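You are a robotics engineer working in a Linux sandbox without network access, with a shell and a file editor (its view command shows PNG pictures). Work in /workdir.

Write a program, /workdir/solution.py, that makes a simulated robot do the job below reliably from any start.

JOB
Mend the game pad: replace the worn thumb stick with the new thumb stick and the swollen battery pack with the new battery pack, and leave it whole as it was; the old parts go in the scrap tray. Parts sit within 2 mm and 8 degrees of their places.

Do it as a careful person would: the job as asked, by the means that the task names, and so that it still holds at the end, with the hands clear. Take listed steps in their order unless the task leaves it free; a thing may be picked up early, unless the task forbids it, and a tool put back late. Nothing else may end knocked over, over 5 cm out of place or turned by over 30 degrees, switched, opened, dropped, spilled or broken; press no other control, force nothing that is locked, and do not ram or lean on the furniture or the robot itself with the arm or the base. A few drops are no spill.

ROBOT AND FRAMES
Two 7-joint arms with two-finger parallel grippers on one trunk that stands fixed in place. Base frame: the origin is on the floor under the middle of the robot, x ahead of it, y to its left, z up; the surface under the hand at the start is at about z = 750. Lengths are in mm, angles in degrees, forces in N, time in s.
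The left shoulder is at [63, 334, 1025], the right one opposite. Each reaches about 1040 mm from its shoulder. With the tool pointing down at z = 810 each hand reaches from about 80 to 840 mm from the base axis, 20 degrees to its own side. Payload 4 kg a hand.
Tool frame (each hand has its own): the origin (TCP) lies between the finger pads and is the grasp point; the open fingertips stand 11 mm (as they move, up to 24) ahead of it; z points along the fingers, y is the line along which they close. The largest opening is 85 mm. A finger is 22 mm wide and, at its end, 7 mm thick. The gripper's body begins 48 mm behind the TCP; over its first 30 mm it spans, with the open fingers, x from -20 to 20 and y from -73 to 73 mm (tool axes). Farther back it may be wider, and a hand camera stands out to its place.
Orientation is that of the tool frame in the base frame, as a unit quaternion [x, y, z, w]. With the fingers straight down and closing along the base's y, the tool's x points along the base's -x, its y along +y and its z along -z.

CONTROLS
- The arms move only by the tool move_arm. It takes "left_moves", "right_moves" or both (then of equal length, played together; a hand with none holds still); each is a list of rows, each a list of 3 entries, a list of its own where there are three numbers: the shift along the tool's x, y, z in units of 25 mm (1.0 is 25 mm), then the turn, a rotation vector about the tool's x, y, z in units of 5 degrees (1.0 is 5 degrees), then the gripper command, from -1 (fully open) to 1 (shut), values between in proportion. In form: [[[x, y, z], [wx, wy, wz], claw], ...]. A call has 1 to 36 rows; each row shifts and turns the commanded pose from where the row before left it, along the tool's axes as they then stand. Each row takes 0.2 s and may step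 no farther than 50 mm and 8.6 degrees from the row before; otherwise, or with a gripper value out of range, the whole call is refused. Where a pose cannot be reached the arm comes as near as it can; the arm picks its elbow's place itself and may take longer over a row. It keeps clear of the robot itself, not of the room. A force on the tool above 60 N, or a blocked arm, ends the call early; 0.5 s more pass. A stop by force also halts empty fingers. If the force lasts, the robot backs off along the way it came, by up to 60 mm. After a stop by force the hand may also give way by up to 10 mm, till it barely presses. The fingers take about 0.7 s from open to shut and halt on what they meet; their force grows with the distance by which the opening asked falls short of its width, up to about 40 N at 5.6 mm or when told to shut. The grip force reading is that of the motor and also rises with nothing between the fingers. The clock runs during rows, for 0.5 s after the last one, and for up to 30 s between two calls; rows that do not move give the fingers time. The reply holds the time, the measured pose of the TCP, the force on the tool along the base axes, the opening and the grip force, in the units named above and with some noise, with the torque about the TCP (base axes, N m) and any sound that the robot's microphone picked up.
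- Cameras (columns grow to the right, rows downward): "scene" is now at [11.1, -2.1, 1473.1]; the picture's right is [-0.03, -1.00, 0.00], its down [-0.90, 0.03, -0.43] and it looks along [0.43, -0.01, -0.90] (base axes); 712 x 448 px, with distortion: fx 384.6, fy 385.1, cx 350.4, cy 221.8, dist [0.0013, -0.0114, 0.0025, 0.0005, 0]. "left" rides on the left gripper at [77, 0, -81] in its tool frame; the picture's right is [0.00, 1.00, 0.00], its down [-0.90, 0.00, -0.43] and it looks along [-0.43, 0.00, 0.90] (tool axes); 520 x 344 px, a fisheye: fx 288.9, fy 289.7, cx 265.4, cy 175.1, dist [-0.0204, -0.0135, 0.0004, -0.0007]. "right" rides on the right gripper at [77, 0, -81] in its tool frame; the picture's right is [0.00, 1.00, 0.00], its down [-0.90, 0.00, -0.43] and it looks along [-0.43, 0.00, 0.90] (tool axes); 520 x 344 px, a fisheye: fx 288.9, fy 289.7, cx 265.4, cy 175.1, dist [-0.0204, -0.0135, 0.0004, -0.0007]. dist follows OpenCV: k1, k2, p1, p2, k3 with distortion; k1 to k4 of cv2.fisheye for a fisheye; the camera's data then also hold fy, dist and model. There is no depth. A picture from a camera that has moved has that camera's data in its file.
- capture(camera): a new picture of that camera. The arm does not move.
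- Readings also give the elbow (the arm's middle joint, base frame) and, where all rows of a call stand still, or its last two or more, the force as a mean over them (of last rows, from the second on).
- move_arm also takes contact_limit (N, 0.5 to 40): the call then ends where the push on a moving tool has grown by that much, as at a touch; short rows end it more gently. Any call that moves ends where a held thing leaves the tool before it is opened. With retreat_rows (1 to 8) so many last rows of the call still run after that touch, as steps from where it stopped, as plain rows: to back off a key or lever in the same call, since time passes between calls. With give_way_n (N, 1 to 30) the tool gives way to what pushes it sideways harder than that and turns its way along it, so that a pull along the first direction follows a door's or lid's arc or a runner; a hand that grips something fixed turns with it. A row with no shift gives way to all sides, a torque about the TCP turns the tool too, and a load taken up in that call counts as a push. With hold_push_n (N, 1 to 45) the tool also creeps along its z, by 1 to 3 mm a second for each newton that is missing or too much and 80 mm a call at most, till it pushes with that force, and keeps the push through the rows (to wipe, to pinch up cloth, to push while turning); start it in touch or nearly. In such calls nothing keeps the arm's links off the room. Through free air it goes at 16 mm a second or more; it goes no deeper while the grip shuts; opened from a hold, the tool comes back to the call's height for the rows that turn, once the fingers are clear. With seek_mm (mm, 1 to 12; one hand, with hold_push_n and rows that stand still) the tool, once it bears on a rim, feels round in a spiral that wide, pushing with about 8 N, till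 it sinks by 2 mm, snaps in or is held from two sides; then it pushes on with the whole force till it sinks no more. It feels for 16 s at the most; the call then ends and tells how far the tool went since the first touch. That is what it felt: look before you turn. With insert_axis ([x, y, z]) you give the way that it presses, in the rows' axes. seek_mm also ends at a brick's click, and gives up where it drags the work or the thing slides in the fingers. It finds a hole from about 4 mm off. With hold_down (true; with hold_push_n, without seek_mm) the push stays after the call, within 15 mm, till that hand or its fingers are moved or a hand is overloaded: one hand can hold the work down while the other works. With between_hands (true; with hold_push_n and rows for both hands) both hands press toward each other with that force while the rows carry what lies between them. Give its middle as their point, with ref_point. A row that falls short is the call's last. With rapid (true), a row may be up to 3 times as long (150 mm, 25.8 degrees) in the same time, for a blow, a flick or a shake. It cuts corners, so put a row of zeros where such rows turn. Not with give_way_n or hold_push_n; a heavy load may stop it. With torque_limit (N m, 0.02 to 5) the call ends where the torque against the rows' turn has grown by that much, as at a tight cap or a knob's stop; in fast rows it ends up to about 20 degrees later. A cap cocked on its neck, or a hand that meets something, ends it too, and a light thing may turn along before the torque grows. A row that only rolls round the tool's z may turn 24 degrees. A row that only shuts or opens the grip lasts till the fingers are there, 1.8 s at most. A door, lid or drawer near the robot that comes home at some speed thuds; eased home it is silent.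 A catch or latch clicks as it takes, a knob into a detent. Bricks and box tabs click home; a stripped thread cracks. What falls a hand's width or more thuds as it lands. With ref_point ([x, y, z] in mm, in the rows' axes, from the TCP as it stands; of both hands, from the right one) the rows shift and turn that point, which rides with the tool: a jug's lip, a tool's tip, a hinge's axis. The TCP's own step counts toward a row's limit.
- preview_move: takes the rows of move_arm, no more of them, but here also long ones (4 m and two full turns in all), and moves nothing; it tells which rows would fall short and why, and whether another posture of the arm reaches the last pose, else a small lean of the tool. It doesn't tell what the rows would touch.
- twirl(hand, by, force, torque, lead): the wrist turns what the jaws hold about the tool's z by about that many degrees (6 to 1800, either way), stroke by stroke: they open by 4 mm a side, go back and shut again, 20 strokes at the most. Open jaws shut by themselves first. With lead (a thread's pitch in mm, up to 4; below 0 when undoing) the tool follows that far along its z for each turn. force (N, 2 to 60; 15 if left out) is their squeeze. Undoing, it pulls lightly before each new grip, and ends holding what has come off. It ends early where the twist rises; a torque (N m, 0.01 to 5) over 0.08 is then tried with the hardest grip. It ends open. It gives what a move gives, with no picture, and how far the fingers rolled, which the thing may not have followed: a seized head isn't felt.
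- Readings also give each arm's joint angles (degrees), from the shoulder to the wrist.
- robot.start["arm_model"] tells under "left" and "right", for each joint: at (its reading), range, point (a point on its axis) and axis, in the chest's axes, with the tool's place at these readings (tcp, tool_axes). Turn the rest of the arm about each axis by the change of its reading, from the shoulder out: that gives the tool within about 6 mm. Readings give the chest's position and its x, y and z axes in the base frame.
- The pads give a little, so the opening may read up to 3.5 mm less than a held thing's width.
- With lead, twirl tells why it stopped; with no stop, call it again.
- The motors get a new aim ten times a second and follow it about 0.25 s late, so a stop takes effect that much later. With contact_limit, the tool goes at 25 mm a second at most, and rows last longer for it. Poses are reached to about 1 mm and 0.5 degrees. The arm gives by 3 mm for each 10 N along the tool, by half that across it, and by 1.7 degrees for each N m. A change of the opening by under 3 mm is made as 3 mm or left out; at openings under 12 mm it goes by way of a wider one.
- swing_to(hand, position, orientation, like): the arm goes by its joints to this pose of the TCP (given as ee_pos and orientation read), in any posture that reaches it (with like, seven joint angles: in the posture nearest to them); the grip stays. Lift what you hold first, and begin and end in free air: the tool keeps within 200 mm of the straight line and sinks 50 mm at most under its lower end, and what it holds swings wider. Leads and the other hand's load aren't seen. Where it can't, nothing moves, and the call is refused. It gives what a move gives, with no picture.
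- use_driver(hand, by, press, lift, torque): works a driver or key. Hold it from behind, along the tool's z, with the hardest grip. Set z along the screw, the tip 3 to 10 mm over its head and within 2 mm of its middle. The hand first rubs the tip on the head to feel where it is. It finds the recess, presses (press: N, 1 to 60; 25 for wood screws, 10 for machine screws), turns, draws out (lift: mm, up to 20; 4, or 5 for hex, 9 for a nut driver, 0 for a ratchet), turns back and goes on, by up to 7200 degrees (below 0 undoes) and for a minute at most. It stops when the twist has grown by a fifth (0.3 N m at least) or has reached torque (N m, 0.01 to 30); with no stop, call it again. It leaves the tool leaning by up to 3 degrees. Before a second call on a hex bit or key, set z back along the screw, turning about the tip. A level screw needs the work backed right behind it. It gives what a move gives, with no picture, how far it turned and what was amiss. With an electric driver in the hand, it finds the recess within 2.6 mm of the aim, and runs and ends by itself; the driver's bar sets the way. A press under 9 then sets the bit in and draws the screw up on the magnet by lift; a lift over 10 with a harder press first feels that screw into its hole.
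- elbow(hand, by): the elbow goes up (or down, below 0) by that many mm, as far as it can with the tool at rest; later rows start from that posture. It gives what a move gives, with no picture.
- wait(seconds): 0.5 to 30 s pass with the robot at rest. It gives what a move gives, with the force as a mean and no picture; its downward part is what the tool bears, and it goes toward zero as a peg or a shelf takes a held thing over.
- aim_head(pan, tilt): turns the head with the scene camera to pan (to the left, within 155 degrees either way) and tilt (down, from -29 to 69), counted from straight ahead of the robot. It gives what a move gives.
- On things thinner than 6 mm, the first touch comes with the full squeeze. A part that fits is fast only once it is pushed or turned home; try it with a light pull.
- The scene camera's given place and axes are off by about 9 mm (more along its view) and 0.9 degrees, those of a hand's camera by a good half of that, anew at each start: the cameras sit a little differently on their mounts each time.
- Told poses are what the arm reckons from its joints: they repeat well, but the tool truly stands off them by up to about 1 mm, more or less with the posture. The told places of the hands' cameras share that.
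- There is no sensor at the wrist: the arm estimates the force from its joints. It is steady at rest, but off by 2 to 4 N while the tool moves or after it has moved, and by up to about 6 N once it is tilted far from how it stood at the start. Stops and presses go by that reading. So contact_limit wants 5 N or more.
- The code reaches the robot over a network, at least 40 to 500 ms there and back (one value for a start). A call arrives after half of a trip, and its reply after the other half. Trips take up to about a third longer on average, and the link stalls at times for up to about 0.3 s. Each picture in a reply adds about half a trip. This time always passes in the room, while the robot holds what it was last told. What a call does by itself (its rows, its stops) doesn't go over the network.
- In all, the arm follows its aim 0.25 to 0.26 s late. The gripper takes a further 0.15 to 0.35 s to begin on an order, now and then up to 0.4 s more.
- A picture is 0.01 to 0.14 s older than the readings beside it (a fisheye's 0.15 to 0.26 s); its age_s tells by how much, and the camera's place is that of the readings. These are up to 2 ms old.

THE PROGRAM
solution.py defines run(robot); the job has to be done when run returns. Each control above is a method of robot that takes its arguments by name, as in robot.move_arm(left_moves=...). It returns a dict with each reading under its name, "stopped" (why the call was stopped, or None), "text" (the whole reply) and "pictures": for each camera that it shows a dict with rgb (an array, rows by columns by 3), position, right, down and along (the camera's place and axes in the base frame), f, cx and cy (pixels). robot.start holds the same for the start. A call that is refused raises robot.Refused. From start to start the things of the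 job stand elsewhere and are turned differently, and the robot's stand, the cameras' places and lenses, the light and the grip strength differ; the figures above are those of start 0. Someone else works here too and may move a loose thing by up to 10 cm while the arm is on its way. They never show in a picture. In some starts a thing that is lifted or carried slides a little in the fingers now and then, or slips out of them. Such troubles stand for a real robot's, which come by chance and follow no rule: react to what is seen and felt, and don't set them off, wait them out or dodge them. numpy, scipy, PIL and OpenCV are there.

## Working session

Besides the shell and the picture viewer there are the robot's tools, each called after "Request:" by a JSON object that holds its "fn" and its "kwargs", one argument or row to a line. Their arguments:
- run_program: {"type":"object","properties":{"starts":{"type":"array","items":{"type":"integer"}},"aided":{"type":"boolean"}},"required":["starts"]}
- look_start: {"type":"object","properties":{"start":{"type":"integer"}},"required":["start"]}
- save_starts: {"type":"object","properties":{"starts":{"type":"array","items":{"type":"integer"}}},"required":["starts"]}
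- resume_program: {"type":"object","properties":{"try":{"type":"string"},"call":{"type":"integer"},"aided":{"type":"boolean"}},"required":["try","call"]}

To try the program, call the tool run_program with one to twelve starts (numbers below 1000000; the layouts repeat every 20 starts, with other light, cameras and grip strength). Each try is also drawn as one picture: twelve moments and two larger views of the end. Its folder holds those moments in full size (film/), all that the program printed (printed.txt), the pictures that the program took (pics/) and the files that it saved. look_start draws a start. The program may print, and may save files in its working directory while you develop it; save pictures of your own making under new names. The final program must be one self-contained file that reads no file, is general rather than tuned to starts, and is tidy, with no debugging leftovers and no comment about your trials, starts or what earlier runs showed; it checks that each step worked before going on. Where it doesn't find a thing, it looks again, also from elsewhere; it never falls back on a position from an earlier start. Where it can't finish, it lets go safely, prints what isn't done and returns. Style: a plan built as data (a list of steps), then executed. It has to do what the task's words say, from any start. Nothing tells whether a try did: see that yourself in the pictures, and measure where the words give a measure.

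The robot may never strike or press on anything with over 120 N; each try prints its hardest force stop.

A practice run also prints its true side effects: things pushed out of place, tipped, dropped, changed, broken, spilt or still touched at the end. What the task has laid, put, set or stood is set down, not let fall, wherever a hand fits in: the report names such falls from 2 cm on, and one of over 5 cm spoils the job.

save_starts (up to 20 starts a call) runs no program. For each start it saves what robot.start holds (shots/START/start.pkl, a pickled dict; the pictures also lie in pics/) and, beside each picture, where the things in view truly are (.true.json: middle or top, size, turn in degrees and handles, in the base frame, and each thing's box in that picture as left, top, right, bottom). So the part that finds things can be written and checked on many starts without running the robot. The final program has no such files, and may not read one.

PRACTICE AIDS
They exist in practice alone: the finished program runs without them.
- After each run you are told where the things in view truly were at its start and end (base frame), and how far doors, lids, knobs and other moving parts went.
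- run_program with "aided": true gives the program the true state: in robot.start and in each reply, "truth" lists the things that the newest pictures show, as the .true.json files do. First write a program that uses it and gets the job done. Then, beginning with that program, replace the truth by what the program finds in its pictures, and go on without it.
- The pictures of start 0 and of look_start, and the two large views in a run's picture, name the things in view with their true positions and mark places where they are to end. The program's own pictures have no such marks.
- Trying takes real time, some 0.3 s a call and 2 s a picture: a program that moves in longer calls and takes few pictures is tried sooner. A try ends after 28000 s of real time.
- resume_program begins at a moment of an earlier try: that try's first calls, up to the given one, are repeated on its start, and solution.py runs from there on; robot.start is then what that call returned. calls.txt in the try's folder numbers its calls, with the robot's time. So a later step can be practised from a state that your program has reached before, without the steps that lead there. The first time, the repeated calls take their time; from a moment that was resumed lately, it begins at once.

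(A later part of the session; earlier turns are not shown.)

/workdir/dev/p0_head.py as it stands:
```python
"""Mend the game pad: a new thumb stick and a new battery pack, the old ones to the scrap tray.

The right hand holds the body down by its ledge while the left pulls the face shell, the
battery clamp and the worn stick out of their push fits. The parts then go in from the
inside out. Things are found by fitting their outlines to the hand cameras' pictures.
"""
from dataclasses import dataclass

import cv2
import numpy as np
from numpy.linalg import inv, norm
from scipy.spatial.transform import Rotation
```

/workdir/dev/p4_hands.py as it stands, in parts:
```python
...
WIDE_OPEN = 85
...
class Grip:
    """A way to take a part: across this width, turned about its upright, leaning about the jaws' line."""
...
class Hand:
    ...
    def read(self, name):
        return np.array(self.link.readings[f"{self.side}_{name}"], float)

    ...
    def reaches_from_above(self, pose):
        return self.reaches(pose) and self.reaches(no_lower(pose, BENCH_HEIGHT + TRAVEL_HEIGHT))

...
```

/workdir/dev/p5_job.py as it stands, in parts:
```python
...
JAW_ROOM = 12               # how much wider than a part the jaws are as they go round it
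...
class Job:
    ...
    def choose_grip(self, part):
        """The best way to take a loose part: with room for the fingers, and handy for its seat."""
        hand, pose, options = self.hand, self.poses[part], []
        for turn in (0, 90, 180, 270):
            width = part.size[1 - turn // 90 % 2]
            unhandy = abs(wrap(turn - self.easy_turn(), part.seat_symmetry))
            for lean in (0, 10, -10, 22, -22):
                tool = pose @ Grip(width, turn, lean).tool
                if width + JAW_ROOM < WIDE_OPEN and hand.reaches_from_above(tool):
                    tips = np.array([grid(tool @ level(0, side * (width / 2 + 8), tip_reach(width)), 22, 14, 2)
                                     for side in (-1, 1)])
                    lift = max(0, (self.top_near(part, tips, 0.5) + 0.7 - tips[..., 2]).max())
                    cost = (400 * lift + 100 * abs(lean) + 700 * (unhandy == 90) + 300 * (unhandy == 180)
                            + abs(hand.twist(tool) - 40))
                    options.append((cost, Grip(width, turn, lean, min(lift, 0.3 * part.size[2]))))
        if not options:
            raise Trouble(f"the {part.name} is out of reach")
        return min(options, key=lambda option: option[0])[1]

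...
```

```bash
cd /workdir && cat dev/harness.py dev/build.sh dev/mockall.sh dev/common.py dev/t4.py; cat dev/mock.py
```

```text
# ======== dev harness
import pickle as _pk, builtins as _bi, traceback as _tb, time as _tm
_log=open('log.txt','w'); _S={'n':0,'c':0,'T':{}}
def _L(*a): _log.write(' '.join(map(str,a))+'\n'); _log.flush()
def print(*a): _L('PRINT',*a); _bi.print(*[str(x)[:100] for x in a])
_NM={'game pad body':'body','face shell':'shell','worn thumb stick':'wstick','thumb stick':'nstick','battery pack':'npack','swollen battery pack':'spack','battery clamp':'clamp','scrap tray':'tray'}
def _ps(P): return '(%.1f %.1f %.1f y%.1f t%.1f)'%(*P[:3,3],yaw_of(P),min(tilt_of(P),180-tilt_of(P)))
_call=Link.call
def _c(self,control,**k):
    r=_call(self,control,**k); _S['c']+=1; R=self.readings
    h='right' if ('right_moves' in k or k.get('hand')=='right' or k.get('camera')=='right') else 'left'
    extra=[l[:150] for l in r['text'].split('\n') if not l.startswith(('left_','right_','clock','chest','head','left joints allow','right joints allow','truth','stopped'))]
    st=(r.get('stopped') or '').replace('the force on the tool changed by as much as was asked','TOUCH').split('; the commanded')[0]
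    if control=='capture':
        d=dict(r['pictures'][k['camera']]); d['truth']=r.get('truth'); d['state']={a:v for a,v in R.items() if a.startswith(('left_','right_'))}
        j=_S.get('job'); hd=j.hand; d['mount']=hd.mount if k['camera']!='scene' else np.eye(4); d['load']=hd.load and hd.load.name; d['held']=hd.held; d['seated']=[p.name for p in j.seated]; d['poses']={t.name:p for t,p in j.poses.items()}; d['bench']=j.bench
        _pk.dump(d,open('cap_%03d_%s.pkl'%(_S['c'],k['camera']),'wb')); _L(_S['c'],'  cap',k['camera'],*extra)
    else:
        o={a:v for a,v in k.items() if a in('contact_limit','hold_push_n','seek_mm','give_way_n')}
        _L(_S['c'],' ',h[0],control[:4],len(k.get(h+'_moves',[])),*['%s=%s'%(a[:4],v) for a,v in o.items()],'t%d'%R['clock'],'P',*R[h+'_ee_pos'],'F',*R[h+'_force'],'w',R[h+'_gripper_width'],'j',*[int(R[h+'_joint angles'][i]) for i in (2,3,6)],st,*extra)
    ch=[]
    for t in r.get('truth') or []:
        if t['name'] in _NM and 'centre' in t:
            v=np.array(t['centre']+[t['yaw'],t['tilt']]); o=_S['T'].get(t['name'])
            if o is None or np.abs(v-o).max()>0.9: _S['T'][t['name']]=v; ch.append(_NM[t['name']]+' %d %d %d y%d t%d'%tuple(v))
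    if ch: _L('        TRUE','; '.join(ch))
    return r
Link.call=_c
def _wrap(n):
    f=getattr(Job,n)
    def g(self,*a,**k):
        _S['job']=self
        nm=[getattr(x,'name',None) or getattr(x,'side',None) for x in a if isinstance(x,(Thing,Hand))]
        if n not in ('spot','track_pad','__init__'): _L('>',n,*nm)
        r=f(self,*a,**k)
        if n=='spot': _L('      spot',*nm,r and _ps(self.poses[a[1]]),_S.get('det'))
        if n=='calibrate': _L('      mount',np.round(self.hand.mount[:3,3],1),np.round(turn_of(self.hand.mount),2),'bench %.2f'%self.bench)
        if n in('pick_up','take_out'): _L('      held',_ps(self.hand.held),self.hand.grip)
        return r
    setattr(Job,n,g)
for _n in [n for n,f in vars(Job).items() if callable(f) and n not in ('others','top_near','use','free_body','choose_grip','overview','seize','release','easy_turn','tray_floor','carry_out','carry','set_down','free_place')]: _wrap(_n)
for _s in PLAN: _s.action=getattr(Job,_s.action.__name__)
_det=detect
def detect(*a,**k):
    r=_det(*a,**k); _S['det']=['%.2f'%m.score for m in r[:3]]; return r
_fit=fit
def fit(*a,**k):
    m=_fit(*a,**k); import sys
    n=sys._getframe(1).f_code.co_name
    if n in('load_has_slid','sits_at','track_pad'): _L('      fit',n[:5],_ps(inv(a[2])@m.pose),'%.2f'%m.score,len(m.edges[0]))
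    return m
_run=run
def run(robot):
    t=_tm.process_time(); _L('wall',_tm.strftime('%X'))
    try: _run(robot)
    except Exception: _L(_tb.format_exc()); raise
    _L('cpu',_tm.process_time()-t,'wall',_tm.strftime('%X'))
#!/bin/bash
cd /workdir; cat dev/p0_head.py dev/p1_geometry.py dev/p2_vision.py dev/p3_things.py dev/p4_hands.py dev/p5_job.py > solution.py
[ "$1" = final ] || cat dev/harness.py >> solution.py
python3 -m py_compile solution.py
#!/bin/bash
cd /workdir; export OMP_NUM_THREADS=1; a=$1; b=$2; shift 2; m=$(((a+b)/2))
timeout 570 python3 dev/mock.py $a $m "$@" > /tmp/a.txt 2>&1 &
timeout 570 python3 dev/mock.py $((m+1)) $b "$@" > /tmp/b.txt 2>&1; wait; cat /tmp/a.txt /tmp/b.txt | grep -v "is mended\|take the hands clear"
import pickle,glob,os,sys
for f in ('p0_head','p1_geometry','p2_vision','p3_things'):
    if os.path.exists(f'/workdir/dev/{f}.py'): exec(open(f'/workdir/dev/{f}.py').read())
np.set_printoptions(precision=2,suppress=True,linewidth=200)
def load(f,mount=np.eye(4)):
    f=sorted(glob.glob(f))[0]; p=pickle.load(open(f,'rb')); op=None
    if p['model']=='fisheye':
        s=p['state']; h=min(('left','right'),key=lambda h:abs(norm(np.array(s[h+'_ee_pos'])-p['position'])-111.8))
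        tool=frame(s[h+'_ee_pos'],Rotation.from_quat(s[h+'_orientation']).as_rotvec(degrees=True)); op=s[h+'_gripper_width']
    v=View(p,mount,op); v.name=f; v.truth={t['name']:t for t in (p.get('truth') or []) if 'size' in t and 'centre' in t}; return v
def draw(v,solids,pose,scale=3,box=None,edges=True):
    im=cv2.resize((255*(v.picture['rgb']/255)**.75).astype('u1'),None,fx=scale,fy=scale,interpolation=cv2.INTER_CUBIC); L=inv(v.pose)@pose
    e=find_edges(v,solids,L,3); px=v.pixels(apply(L,e[0])); ok=e[3]&(abs(misses(v,e,L))<1.2)
    for p,o in zip(px,ok): cv2.circle(im,tuple(((p+.5)*scale).astype(int).tolist()),1,(255,0,255) if o else (255,60,0),-1)
    if box:
        c=(v.pixels(L[None,:3,3])[0]*scale) if not len(px) else (px.max(0)+px.min(0))/2*scale
        im=cv2.getRectSubPix(im,(int(box[0]*scale),int(box[1]*scale)),(float(round(c[0])),float(round(c[1]))))
    return im
def tile(ims,cols,out='/workdir/dev/m.png'):
    h=max(i.shape[0] for i in ims); w=max(i.shape[1] for i in ims); W=np.zeros((-(-len(ims)//cols)*h,cols*w,3),'u1')
    for k,i in enumerate(ims): W[k//cols*h:k//cols*h+i.shape[0],k%cols*w:k%cols*w+i.shape[1]]=i
    cv2.imwrite(out,W[...,::-1])
def ps(P): return '%s yaw %.1f tilt %.1f'%(np.round(P[:3,3],2),yaw_of(P),tilt_of(P))
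TH={t.name:t for t in (BODY,SHELL,CLAMP,WORN_STICK,NEW_STICK,SWOLLEN_PACK,NEW_PACK,TRAY)}
TN={NEW_STICK:'thumb stick',NEW_PACK:'battery pack'}
def cap(f):
    f=sorted(glob.glob(f))[0]; p=pickle.load(open(f,'rb')); v=load(f,p['mount']); v.p=p
    v.poses={TH[k]:x for k,x in p['poses'].items()}; v.seated=[TH[k] for k in p['seated']]; v.load=TH.get(p['load']); v.held=p['held']; v.bench=p['bench']; return v
def tr(v,t):
    x=v.truth.get(TN.get(t,t.name)); return x and (x['centre'],x['yaw'],x['tilt'])
exec(open('dev/common.py').read())
ims=[]
for n in map(int,sys.argv[3:]):
    v=load('runs/%s*/cap_%03d_*.pkl'%(sys.argv[1],n)); im=(255*(v.picture['rgb']/255)**.75).astype('u1').copy()
    cv2.putText(im,str(n),(5,20),0,.7,(255,0,0),2); ims.append(im)
tile(ims,int(sys.argv[2]))
"""Crude offline stand-in for the robot: python3 dev/mock.py FIRST LAST [p_slip p_move]"""
import sys,os,json,pickle,time,io,contextlib
sys.path.insert(0,'/workdir/dev'); from kin import Arm
src=open('/workdir/solution.py').read()
os.makedirs('/tmp/mock',exist_ok=True); os.chdir('/tmp/mock')
exec(src.split('# ======== dev harness')[0])
np.set_printoptions(precision=1,suppress=True)
class Refused(Exception): pass
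COL={BODY:[(70,72,80),(30,105,60)]+[(210,185,90)]*3+[(25,25,25)]*8,SHELL:[(45,140,128)]+[(225,222,210)]*4+[(70,70,70)]*2,CLAMP:[(165,167,170)],WORN_STICK:[(125,115,85),(90,90,90),(185,175,150)]+[(110,70,20)]*4,NEW_STICK:[(40,40,42),(30,30,30),(35,35,35)]+[(170,170,160)]*4,SWOLLEN_PACK:[(175,172,162)],NEW_PACK:[(50,110,200)],TRAY:[(190,60,55)]}
class Mock:
    Refused=Refused
    def __init__(s,n,ps=0,pm=0):
        s.r=np.random.default_rng(n); s.ps,s.pm=ps,pm; s.start=pickle.load(open(f'/workdir/shots/{n%20}/start.pkl','rb')); T={}
        for c in('scene','left','right'): T.update({t['name']:t for t in json.load(open(f'/workdir/shots/{n%20}/pics/000_{c}.true.json'))['things'] if 'size' in t and 'centre' in t})
        L=lambda k:level(*T[k]['centre'][:2],750,T[k]['yaw'])
        s.P={BODY:L('game pad body'),NEW_STICK:L('thumb stick'),NEW_PACK:L('battery pack'),TRAY:L('scrap tray')@level(yaw=90)}
        s.inpad=[SHELL,CLAMP,WORN_STICK,SWOLLEN_PACK]; s.fast=set(s.inpad[:3]); px,py,_=T['heating plate plug']['centre']; s.ex,s.ey=px-305,py-120
        s.clutter=[(level(px+85,py+280,750),120,200,80),(level(px,py,750),70,70,50),(level(px-10,py+490,750),15,190,17),(level(px+100,py+700,750),230,250,40)]
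        s.arm={h:Arm(s.start,h) for h in('left','right')}; s.q={h:np.array(s.start[h+'_joint angles']) for h in s.arm}
        s.T={h:frame(s.start[h+'_ee_pos'],Rotation.from_quat(s.start[h+'_orientation']).as_rotvec(degrees=True)) for h in s.arm}
        s.w={h:85. for h in s.arm}; s.load={h:None for h in s.arm}; s.t=0; s.n=0; s.notes=[]; s.pics=0
        s.mount={h:frame(s.r.normal(0,3,3),s.r.normal(0,.4,3)) for h in('left','right','scene')}; s.sync()
        for h in s.arm: s.start['pictures'][h]['position']=(s.T[h]@CAMERA)[:3,3]
    def sync(s):
        for p in s.inpad: s.P[p]=s.P[BODY]@p.seat
        for h,l in s.load.items():
            if l: s.P[l[0]]=s.T[h]@l[1]
    def note(s,x):
        if not s.notes or s.notes[-1][1]!=x: s.notes.append((s.n,x))
    def top(s,pts,skip):
        z=np.where((pts[:,0]>s.ex)&(pts[:,1]>s.ey),750.,0)
        for t,P in s.P.items():
            if t is not skip and not any(l and l[0] is t for l in s.load.values()):
                l=np.abs(apply(inv(P),pts)); h=t.size[2]+0*z
                if t is TRAY: h[(l[:,0]<58)&(l[:,1]<46)]=4
                if t is BODY: h[:]=13
                if t.symmetry==90 and skip is SHELL and t in s.inpad and distance(s.P[SHELL],s.P[BODY])<4: continue
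                z=np.maximum(z,np.where(gap_to(t,P,pts)==0,P[2,3]+h,0))
        for P,a,b,c in s.clutter:
            l=np.abs(apply(inv(P),pts)); z=np.maximum(z,np.where((l[:,0]<a/2)&(l[:,1]<b/2),750+c,0))
        return z
    def support(s,p,P):
        seat=s.P[BODY]@p.seat
        if distance(P,seat)<4 and abs(wrap(yaw_of(P)-yaw_of(seat),90 if p.symmetry==90 else 360))<5: return 763+(0 if distance(P,seat)<1.1 else 3)
        return s.top(grid(P,*p.size[:2],2).reshape(-1,3),p).max()
    def depth(s,h,T):
        w=s.w[h]; pts=np.concatenate([grid(T@level(0,k*(w/2+4),tip_reach(w)),22,6,3).reshape(-1,3) for k in(-1,1)]); l=s.load[h]
        d=(s.top(pts,l and l[0])-pts[:,2]).max()
        pts=apply(T,[[x,y,-48] for x in(-20,20) for y in(-73,0,73)]+[[100,0,-62],[60,0,-62]]); d=max(d,(s.top(pts,l and l[0])-pts[:,2]).max())
        if l: P=T@l[1]; d=max(d,s.support(l[0],P)-apply(P,block(*l[0].size[:2],0,9))[:,2].min())
        return d
    def ik(s,h,T):
        a,q=s.arm[h],s.q[h].copy(); W=np.ones(7)
        for _ in range(12):
            p,R,pt,ax=a.fk(q); e=np.r_[(T[:3,3]-p)/300,Rotation.from_matrix(T[:3,:3]@R.T).as_rotvec()]
            if norm(e)<2e-3: s.q[h]=q; return True
            J=np.r_[np.cross(ax,p-pt).T/300,ax.T]*W; q=q+np.degrees(J.T@np.linalg.solve(J@J.T+1e-4*np.eye(6),e))
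            W[(q<a.rng[:,0])|(q>a.rng[:,1])]=0; q=np.clip(q,*a.rng.T)
        return False
    def reply(s,dt,stopped=None,text='',**k):
        s.t+=dt+.9; s.n+=1; r=dict(stopped=stopped,text=text,clock=s.t,**k)
        for h in s.arm: r.update({h+'_ee_pos':np.round(s.T[h][:3,3],1),h+'_orientation':Rotation.from_matrix(s.T[h][:3,:3]).as_quat(),h+'_force':[0,0,0],h+'_gripper_width':round(s.w[h],1),h+'_joint angles':s.q[h]})
        if s.n>1500: raise SystemError('too long')
        return r
    def drop(s,h):
        p=s.load[h][0]; P=s.P[p]; s.load[h]=None; z=s.support(p,P)
        if P[2,3]-z>20: s.note('fall %s %d'%(p.name,P[2,3]-z))
        s.P[p]=level(*P[:2,3],z,yaw_of(P))
        if z==763 and distance(P,s.P[BODY]@p.seat)<1.1: s.inpad.append(p)
    def meddle(s):
        if s.r.random()<s.pm and all(T[2,3]>800 for T in s.T.values()):
            c=[t for t,P in s.P.items() if P[2,3]==750 and t is not TRAY]+[TRAY]*(WORN_STICK in s.inpad); t=c[s.r.integers(len(c))]
            for _ in range(30):
                P=level(*s.r.uniform(-70,70,2))@s.P[t]@level(yaw=s.r.uniform(-20,20))
                old=dict(s.P); [s.P.pop(p) for p in s.inpad if t is BODY]
                ok=(s.top(grid(P,t.size[0]+50,t.size[1]+50,5).reshape(-1,3),t)==750).all(); s.P=old
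                if ok: s.P[t]=P; s.sync(); s.note('MOVED '+t.name); break
    def move_arm(s,left_moves=None,right_moves=None,contact_limit=None,hold_push_n=None,**k):
        h='left' if left_moves else 'right'; rows=left_moves or right_moves; text=''; dt=0
        if len(rows)>36 or any(norm(r[0])>2 or norm(r[1])>1.72 for r in rows): raise Refused('rows')
        s.meddle(); want=(1-rows[0][2])*42.5
        if s.load[h] and want>s.w[h]: s.drop(h)
        if not s.load[h]:
            for p in sorted(s.P,key=lambda p:-p.size[1]):
                l=inv(s.T[h])@s.P[p]; yaw=round(yaw_of(inv(l))/90)*90; w=p.size[1-yaw//90%2]
                if want<w<s.w[h] and p not in(BODY,TRAY) and abs(l[0,3])<12 and abs(l[1,3])<8 and 0<l[2,3]-tip_reach(w)<min(p.size[2],16)-1:
                    g=level(yaw=yaw)@DOWN; l=frame([l[0,3],0,l[2,3]])@inv(g); s.load[h]=(p,l); want=w
                    if p in s.inpad: s.inpad.remove(p)
                    if p in s.fast: s.fast.remove(p); text+='heard: pop\n'
                    break
            s.w[h]=want
        for sh,tu,_ in rows:
            dt+=max(.2,norm(sh) if contact_limit else 0); T=s.T[h]@frame(np.array(sh)*25,np.array(tu)*5); l=s.load[h]
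            if not s.ik(h,T): s.note('reach %s %s'%(h,s.q[h][[2,3,6]])); return s.reply(dt,None,'out of reach')
            d=s.depth(h,T) if T[2,3]<900 else -99
            if hold_push_n:
                if d<2: s.T[h]=raised(T,d); s.sync()
                if l and l[0].push and hold_push_n>24 and l[0] not in s.fast and s.support(l[0],s.P[l[0]])==763: s.fast.add(l[0]); text+='heard: snap\n'
                continue
            if d>.3 and contact_limit: s.T[h]=raised(T,d); s.sync(); return s.reply(dt,'touch',text)
            if d>2: s.note('COLLISION %s %d'%(h,d//5*5))
            s.T[h]=T; s.sync()
            if l and d<-5 and s.r.random()<s.ps:
                if s.r.random()<.5: s.note('SLIDE '+l[0].name); s.load[h]=(l[0],frame((s.r.normal(0,.5),0,s.r.uniform(1,3)))@l[1]); s.sync()
                else: s.drop(h); s.w[h]=0; s.note('SLIP %s z%d'%(l[0].name,s.P[l[0]][2,3])); return s.reply(dt,'left the tool',text)
        return s.reply(dt,None,text)
    def swing_to(s,hand,position,orientation,like):
        s.meddle(); T=frame(position,Rotation.from_quat(orientation).as_rotvec(degrees=True)); q=s.q[hand]; s.q[hand]=np.clip(like,*s.arm[hand].rng.T)
        if not s.ik(hand,T): s.q[hand]=q; raise Refused('no posture')
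        s.T[hand]=T; return s.reply(1+np.abs(q-s.q[hand]).max()/22)
    def aim_head(s,**k): return s.reply(1)
    def wait(s,seconds): return s.reply(seconds)
    def capture(s,camera):
        s.pics+=1; pic=dict(s.start['pictures'][camera])
        if camera!='scene': C=s.T[camera]@CAMERA; pic.update(position=C[:3,3],right=C[:3,0],down=C[:3,1],along=C[:3,2])
        v=View(pic,s.mount[camera]); H,W=pic['rgb'].shape[:2]; im=np.full((3*H,3*W,3),(225,226,215),'u1'); I=inv(v.pose)
        def paint(pts,col):
            l=apply(I,pts); l=l[l[:,2]>3]
            if len(l)<3: return
            o,_=hull_of(l); r=l[np.r_[o,o[0]]]; r=np.concatenate([np.linspace(a,b,int(norm(a-b)/8)+2) for a,b in zip(r,r[1:])])
            cv2.fillPoly(im,[np.round((v.pixels(r)*3+1)*16).astype('i4')],col,cv2.LINE_8,4)
        paint(grid(level(s.ex-150,0,750),300,1600,20).reshape(-1,3),(70,70,75)); paint(grid(level(500,s.ey-200,750),900,400,20).reshape(-1,3),(150,135,105))
        for P,a,b,c in s.clutter: paint(apply(P,block(a,b,0,c)),(120,120,115))
        items=[(apply(P,so.points),c,so.layer*3*(t is BODY)-24*(t is TRAY)+(2 if so.facing is not None else 0)) for t,P in s.P.items() for so,c in zip(t.solids,COL[t]) if so.facing is None or np.dot(so.facing,apply(inv(P),v.pose[:3,3])-so.points[0])>0]
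        items+=[(apply(s.P[NEW_PACK],block(a,4,9.2,9.2,y=y)),(130,170,230),0) for a,y in((34,5.5),(14,-5.5))]+[(apply(s.P[SWOLLEN_PACK],disc(10,9.5,9.5,x=11,y=-5)),(190,140,50),0),(apply(s.P[BODY],block(134,56,13,15.6)),(25,25,25),0)]
        for pts,c,b in sorted(items,key=lambda i:i[0][:,2].max()+i[2]): paint(pts,c)
        for h in s.arm:
            for f in finger_solids(s.w[h]): paint(apply(s.T[h],f),(55,55,55))
        pic['rgb']=np.clip(cv2.resize(im,(W,H),interpolation=cv2.INTER_AREA)+s.r.normal(0,1.5,(H,W,3)),0,255).astype('u1')
        return s.reply(0,pictures={camera:pic})
if __name__=='__main__':
  for n in range(int(sys.argv[1]),int(sys.argv[2])+1):
    m=Mock(n,*map(float,sys.argv[3:])); t0=time.time(); out=[]
    import builtins
    print=lambda *a: m.note('"'+' '.join(a)[-75:])
    if os.environ.get('LOG'): exec('#'+src.split('# ======== dev harness')[1])
    run(m); print=builtins.print
    ok=m.fast=={SHELL,CLAMP,NEW_STICK} and NEW_PACK in m.inpad and all(m.P[p][2,3]==754 for p in(WORN_STICK,SWOLLEN_PACK))
    print(n,'OK' if ok else 'FAIL','t%d calls %d pics %d real %d'%(m.t,m.n,m.pics,time.time()-t0),*['\n    %d %s'%x for x in m.notes[:int(os.environ.get('N',7))]],flush=True)
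```

```bash
cd /workdir && ls runs/013_start0 | head -20; head -c 5000 runs/013_start0/log.txt
```

```text
calls.txt
cap_007_scene.pkl
cap_010_left.pkl
cap_014_left.pkl
cap_018_left.pkl
cap_022_left.pkl
cap_026_left.pkl
cap_030_left.pkl
cap_033_left.pkl
cap_038_left.pkl
cap_040_left.pkl
cap_042_left.pkl
cap_046_left.pkl
cap_051_left.pkl
cap_056_left.pkl
cap_058_left.pkl
cap_060_left.pkl
cap_064_left.pkl
cap_069_left.pkl
cap_074_left.pkl
> survey
1   r swin 0 t10 P 310.8 -505.6 1010.2 F 2.6 0.4 -0.2 w 85.2 j 5 111 -54 
        TRUE body 394 47 759 y-64 t0; npack 284 225 754 y107 t0; nstick 393 262 763 y-17 t0; shell 394 47 772 y-64 t0; wstick 375 84 777 y-64 t0
2   r move 5 t12 P 310.9 -505.6 1010.2 F 2.6 0.4 -0.2 w 85.2 j 5 111 -54 
3   l swin 0 t18 P 313.0 504.4 1010.0 F 1.9 0.5 -0.3 w 85.2 j 9 111 -54 
        TRUE tray 350 -155 764 y-90 t0
4   l move 5 t19 P 313.1 504.3 1009.9 F 1.6 0.2 -0.3 w 85.2 j 9 111 -55 
5   l aim_ 0 t21 P 313.1 504.4 1009.8 F 1.6 0.1 -0.2 w 85.2 j 9 111 -55 
6   l wait 0 t22 P 313.1 504.3 1009.8 F 1.6 0.2 -0.2 w 85.2 j 9 111 -55 
7   cap scene taken
      spot game pad body (405.7 46.6 750.0 y-64.0 t0.0) 0.99
      spot scrap tray (358.0 -156.1 750.0 y179.1 t0.0) 0.84
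      spot new thumb stick (406.8 263.2 750.0 y-114.3 t0.0) 0.70
      spot new battery pack (296.4 227.2 750.0 y106.8 t0.0) 1.00
> calibrate left
8   l swin 0 t34 P 394.6 43.4 920.3 F 0.8 1.2 -0.8 w 85.2 j 0 98 124 
9   l move 6 t36 P 395.1 44.1 874.0 F 0.7 -0.7 -0.1 w 85.2 j -1 102 124 
10   cap left taken
      spot game pad body (396.6 49.4 750.0 y-64.0 t0.0) 0.92
11   l move 5 t39 P 395.3 43.9 920.1 F 1.2 -0.8 -1.3 w 85.2 j -1 98 124 
12   l swin 0 t42 P 394.5 77.9 920.2 F 0.1 0.6 -0.5 w 85.2 j 1 116 86 
13   l move 6 t44 P 394.2 78.3 870.1 F 1.0 0.3 0.9 w 85.2 j -2 120 94 
14   cap left taken
      spot game pad body (393.5 50.5 750.0 y-63.8 t0.0) 0.85
15   l move 5 t47 P 394.0 78.1 920.4 F 1.1 0.9 -0.5 w 85.2 j 0 116 86 
16   l swin 0 t54 P 404.7 50.8 919.9 F 1.3 0.2 0.1 w 85.2 j 1 98 -42 
17   l move 6 t56 P 404.2 52.1 874.0 F 1.6 0.2 -0.8 w 85.2 j 1 101 -42 
18   cap left taken
      spot game pad body (391.6 47.5 750.0 y-64.0 t0.0) 0.98
19   l move 5 t59 P 404.1 52.7 920.5 F 1.3 0.0 -0.4 w 85.2 j 1 98 -42 
20   l swin 0 t65 P 389.1 18.8 920.5 F 0.5 -0.9 -0.1 w 85.2 j 2 81 -141 
21   l move 6 t67 P 387.9 19.5 870.7 F 0.1 -0.3 0.8 w 85.2 j 2 85 -143 
22   cap left taken
      spot game pad body (394.8 45.7 750.0 y-63.8 t0.0) 0.92
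      mount [-1.4 -1.2 -2.2] [ 0.26  0.21 -0.88] bench 750.15
> set_aside face shell
> take_out face shell
> view_pad left
23   l move 5 t70 P 388.1 19.4 919.5 F 0.6 -0.1 0.9 w 85.2 j 2 81 -141 
24   l swin 0 t86 P 392.0 52.8 920.1 F 2.2 -0.6 -0.8 w 85.2 j -59 98 170 
25   l move 7 t89 P 392.1 52.2 865.1 F 0.4 0.5 0.2 w 85.2 j -58 103 163 
26   cap left taken
      pad True (394.1 47.9 750.1 y-63.1 t0.0)
> hold_body
27   r move 3 t91 P 311.1 -505.4 1009.4 F 2.0 0.2 1.5 w 0.0 j 5 111 -54 
28   r swin 0 t96 P 433.0 -27.9 920.2 F 0.9 0.6 0.5 w 0.0 j -1 95 19 
29   r move 8 t99 P 432.5 -29.5 837.9 F 0.4 1.2 -0.6 w 0.0 j -3 99 26 
30   cap left taken
      pad True (394.1 47.9 750.1 y-63.1 t0.0)
31   r move 15 cont=7 t103 P 433.2 -28.0 789.8 F 2.0 -0.9 2.4 w 0.0 j -5 101 30 stopped in row 15 (right hand): TOUCH
32   r move 8 hold=30 t105 P 433.9 -27.3 789.1 F -3.1 -5.6 28.5 w 0.0 j -6 101 31 
        TRUE body 394 48 759 y-63 t0; shell 394 48 772 y-63 t0; wstick 376 84 777 y-63 t0
33   cap left taken
      pad True (394.3 48.6 750.1 y-62.8 t0.0)
34   l move 3 t108 P 391.6 52.1 865.8 F 0.3 0.6 0.1 w 70.4 j -58 103 163 
        TRUE wstick 376 85 777 y-63 t0
35   l move 9 t110 P 393.7 48.1 811.2 F 1.0 0.2 0.9 w 70.4 j -53 105 159 
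36   l move 7 cont=7 t113 P 394.6 49.5 785.8 F -0.1 -0.3 0.4 w 70.4 j -50 106 157 
37   l move 3 t115 P 394.3 49.0 786.7 F -2.6 0.2 2.6 w 58.0 j -50 106 157 
        TRUE wstick 376 85 776 y-63 t0
38   cap left taken
39   l move 11 t118 P 395.0 49.2 802.1 F 0.7 0.6 -1.1 w 58.0 j -52 105 158  heard: pop
        TRUE body 395 49 759 y-63 t0; shell 395 48 787 y-63 t0; wstick 376 85 777 y-63 t0
40   cap left taken
      held (-0.3 -0.2 23.6 y0.2 t0.1)
> free_place left face shell
> set_down left
> carry left
41   l move 17 t123 P 292.9 -7.8 794.0 F 1.5 0.2 0.6 w 58.0 j -54 111 153 
        TRUE body 394 49 759 y-63 t0; shell 293 -8 779 y-78 t0
42   cap left taken
        TRUE clamp 400 38 769 y-63 t0; spack 400 38 767 y-63 t0
43   l move 8 cont=7 t126 P 292.5 -8.5 773.7 F 0.9 -0.2 -0.4 w 58.0 j -51 111 151 stopped in row 8 (left hand): TOUCH
        TRUE shell 292 -9 759 y-78 t0
44   l move 3 t128 P 293.2 -7.3 773.9 F 1.0 -0.4 -0.4 w 68.8 j -51 111 151 
        TRUE shell 293 -8 759 y-78 t0
45   l move 9 t131 P 292.8 -7.9 834.4 F 1.0 -1.0 -1.1 w 68.8 j -58 109 157 
46   cap left taken
      spot face shell (293.6 -7.1 750.1 y-77.4 t0.0) 0.96
> set_aside battery clamp
> take_out battery clamp
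> view_pad left
47   l move 7 t134 P 292.5 -7.7 920.1 F 1.6 -0.4 -1.2 w 68.8 j -66 102 164 
48   l swin 0 t135 P 392.2 53.0 920.4 F 0.1 -0.8 0.2 w 68.8 j -59 98 170 
49   l move 7 t138 P 391.4 53.4 865.0 F 1.9 -0.7 0.0 w 68.8 j -58 103 163 
50   l move 3 t139 P 391.0 53.3 865.2 F 1.8 -0.6 0.1 w 85.2 j -58 103 163 
51   cap left taken
      pad True (394.6 49.8 750.1 y-62.8 t0.0)
52   l move 3 t142 P 391.6 53.3 865.4 F 1.9 -0.4 0.0 w 48.0 j -58 103 163 
53   l move 10 t145 P 399.6 38.1 808.0 F 1.4 0.7 0.1 w 48.0 
```

```bash
cd /workdir && python3 - <<'E'
import re
p='dev/p5_job.py'; s=open(p).read()
s=s.replace("""            for lean in (0, 10, -10, 22, -22):
                tool = pose @ Grip(width, turn, lean).tool
                if width + JAW_ROOM < WIDE_OPEN and hand.reaches_from_above(tool):""","""            if width + JAW_ROOM > WIDE_OPEN:
                continue
            for lean in (0, 10, -10, 22, -22):
                tool = pose @ Grip(width, turn, lean).tool
                if hand.reaches_from_above(tool):""")
open(p,'w').write(s)
E
dev/build.sh; LOG=1 python3 dev/mock.py 6 6; grep -n "lean=[-12]" -B14 -A14 /tmp/mock/log.txt | cut -c1-170 | head -80
```

```text
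The game pad is mended.
6 OK t419 calls 180 pics 39 real 14 
    110 COLLISION left 0
153-103   l move 8 t260 P 277.0 -254.9 845.0 F 0 0 0 w 40.0 j 6 60 17  
154-104   cap left 
155-> install new battery pack
156-> pick_up new battery pack
157-105   l move 5 t262 P 277.0 -254.9 920.0 F 0 0 0 w 68.0 j 6 54 17  
158-106   l swin 0 t270 P 256.1 197.3 920.0 F 0 0 0 w 68.0 j 0 130 -118  
159-107   l move 7 t273 P 256.0 197.3 831.5 F 0 0 0 w 68.0 j 2 139 -126  
160-108   cap left 
161-      spot new battery pack (265.0 212.0 750.0 y62.8 t0.0) ['1.00', '1.00']
162-109   l move 7 t276 P 261.8 205.8 794.1 F 0 0 0 w 40.0 j 6 142 -129  
163-110   l move 4 cont=7 t278 P 263.1 208.4 777.4 F 0 0 0 w 40.0 j 9 143 -130  
164-111   l move 3 t279 P 263.1 208.4 777.4 F 0 0 0 w 28 j 9 143 -130  
165-112   cap left 
166-113   l move 5 t282 P 263.1 208.4 792.4 F 0 0 0 w 28 j 7 142 -128  
167:      held (-2.0 0.2 27.5 y179.6 t10.0) Grip(width=28, turn=180, lean=10, lift=0)
168-> put_away
169-114   l move 10 t285 P 321.0 162.6 810.4 F 0 0 0 w 28 j 1 128 -121  
170-115   l move 9 cont=7 t287 P 321.0 162.6 781.2 F 0 0 0 w 28 j 3 130 -124 touch 
171-116   l move 3 t289 P 321.0 162.6 781.2 F 0 0 0 w 40.0 j 3 130 -124  
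172-117   l move 8 t291 P 321.0 162.6 845.0 F 0 0 0 w 40.0 j 0 126 -119  
173-118   cap left 
174-      spot new battery pack (322.9 166.3 750.0 y62.8 t0.0) ['1.00', '1.00']
175-> pick_up new battery pack
176-119   l move 6 t294 P 322.9 166.3 832.7 F 0 0 0 w 68.0 j -7 128 -100  
177-120   cap left 
178-      spot new battery pack (322.9 166.3 750.0 y62.8 t0.0) ['1.00', '1.00']
179-121   l move 7 t297 P 322.9 166.3 794.7 F 0 0 0 w 40.0 j -6 130 -102  
180-122   l move 4 cont=7 t299 P 322.8 166.3 777.7 F 0 0 0 w 40.0 j -5 131 -103  
181-123   l move 3 t301 P 322.8 166.3 777.7 F 0 0 0 w 28 j -5 131 -103  
```

```bash
cd /workdir && cat dev/tab.py; python3 dev/tab.py 2>&1 | head -30
```

```text
import json,pickle
for s in range(20):
    T={}
    for c in ['scene','left','right']:
        for t in json.load(open(f'shots/{s}/pics/000_{c}.true.json'))['things']:
            if 'centre' in t and 'size' in t: T[t['name']]=t
    d=pickle.load(open(f'shots/{s}/start.pkl','rb'))
    print(s,d['left_ee_pos'],d['right_ee_pos'],d['head pan, tilt'],d['chest position'])
    for n in ['game pad body','face shell','worn thumb stick','thumb stick','battery pack','scrap tray','heating plate','toothbrush']:
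        if n in T: print('    ',n,T[n]['centre'],T[n]['size'],T[n]['yaw'],T[n]['tilt'],T[n]['foot_top_z'])
    print('     others',[n for n in T if n not in ['game pad body','face shell','worn thumb stick','thumb stick','battery pack','scrap tray','heating plate','toothbrush']])
0 [493.0, 387.5, 1038.1] [449.6, -96.8, 1040.4] [-1.8, 64.3] [0.1, -0.0, 1024.8]
     game pad body [394.0, 47.0, 759.0] [176.0, 58.0, 18.0] -64.0 0 [750.0, 767.0]
     face shell [394.0, 47.0, 772.0] [136.0, 58.0, 17.0] -64.0 0 [763.0, 780.0]
     worn thumb stick [375.0, 84.0, 777.0] [22.0, 22.0, 27.0] -64.0 0 [763.0, 790.0]
     thumb stick [393.0, 262.0, 763.0] [22.0, 22.0, 27.0] -17.0 0 [750.0, 777.0]
     battery pack [284.0, 225.0, 754.0] [44.0, 28.0, 9.0] 107.0 0 [750.0, 759.0]
     scrap tray [350.0, -155.0, 764.0] [100.0, 125.0, 28.0] -90.0 0 [750.0, 778.0]
     toothbrush [545.0, 360.0, 758.0] [190.0, 15.0, 17.0] 94.0 0 [750.0, 767.0]
     others ['heating plate plug', 'spare battery', 'small plastic cup', 'alcohol pad tin', 'lid']
1 [470.8, 271.3, 1094.1] [421.3, -184.5, 1066.0] [3.5, 60.5] [-0.1, -0.0, 1024.6]
     game pad body [455.0, 15.0, 759.0] [176.0, 58.0, 18.0] -129.0 0 [750.0, 767.0]
     face shell [455.0, 15.0, 772.0] [136.0, 58.0, 17.0] -129.0 0 [763.0, 780.0]
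     worn thumb stick [481.0, 47.0, 777.0] [22.0, 22.0, 27.0] -129.0 0 [763.0, 790.0]
     thumb stick [311.0, 132.0, 763.0] [22.0, 22.0, 27.0] -121.0 0 [750.0, 777.0]
     battery pack [366.0, 168.0, 754.0] [44.0, 28.0, 9.0] 69.0 0 [750.0, 759.0]
     scrap tray [350.0, -205.0, 764.0] [100.0, 125.0, 28.0] -90.0 0 [750.0, 778.0]
     heating plate [640.0, 100.0, 790.0] [200.0, 120.0, 80.0] 90.0 0 [750.0, 830.0]
     toothbrush [545.0, 310.0, 758.0] [190.0, 15.0, 17.0] 94.0 0 [750.0, 767.0]
     others ['heating plate plug', 'spare battery', 'small plastic cup', 'alcohol pad tin']
2 [480.9, 252.9, 989.3] [440.7, -130.4, 1042.2] [0.0, 61.7] [-0.1, 0.1, 1024.7]
     game pad body [462.0, -4.0, 759.0] [176.0, 58.0, 18.0] -122.0 0 [750.0, 767.0]
     face shell [462.0, -4.0, 772.0] [136.0, 58.0, 17.0] -122.0 0 [763.0, 780.0]
     worn thumb stick [484.0, 31.0, 777.0] [22.0, 22.0, 27.0] -122.0 0 [763.0, 790.0]
     thumb stick [388.0, 209.0, 763.0] [22.0, 22.0, 27.0] -149.0 0 [750.0, 777.0]
     battery pack [477.0, 153.0, 754.0] [44.0, 28.0, 9.0] 171.0 0 [750.0, 759.0]
     scrap tray [350.0, -205.0, 764.0] [100.0, 125.0, 28.0] -90.0 0 [750.0, 778.0]
     heating plate [640.0, 100.0, 790.0] [200.0, 120.0, 80.0] 90.0 0 [750.0, 830.0]
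     toothbrush [545.0, 310.0, 758.0] [190.0, 15.0, 17.0] 94.0 0 [750.0, 767.0]
     others ['heating plate plug', 'spare battery', 'small plastic cup', 'alcohol pad tin']
3 [443.1, 122.3, 1056.5] [519.9, -351.3, 1019.8] [-0.8, 61.8] [0.0, 0.1, 1024.7]
```

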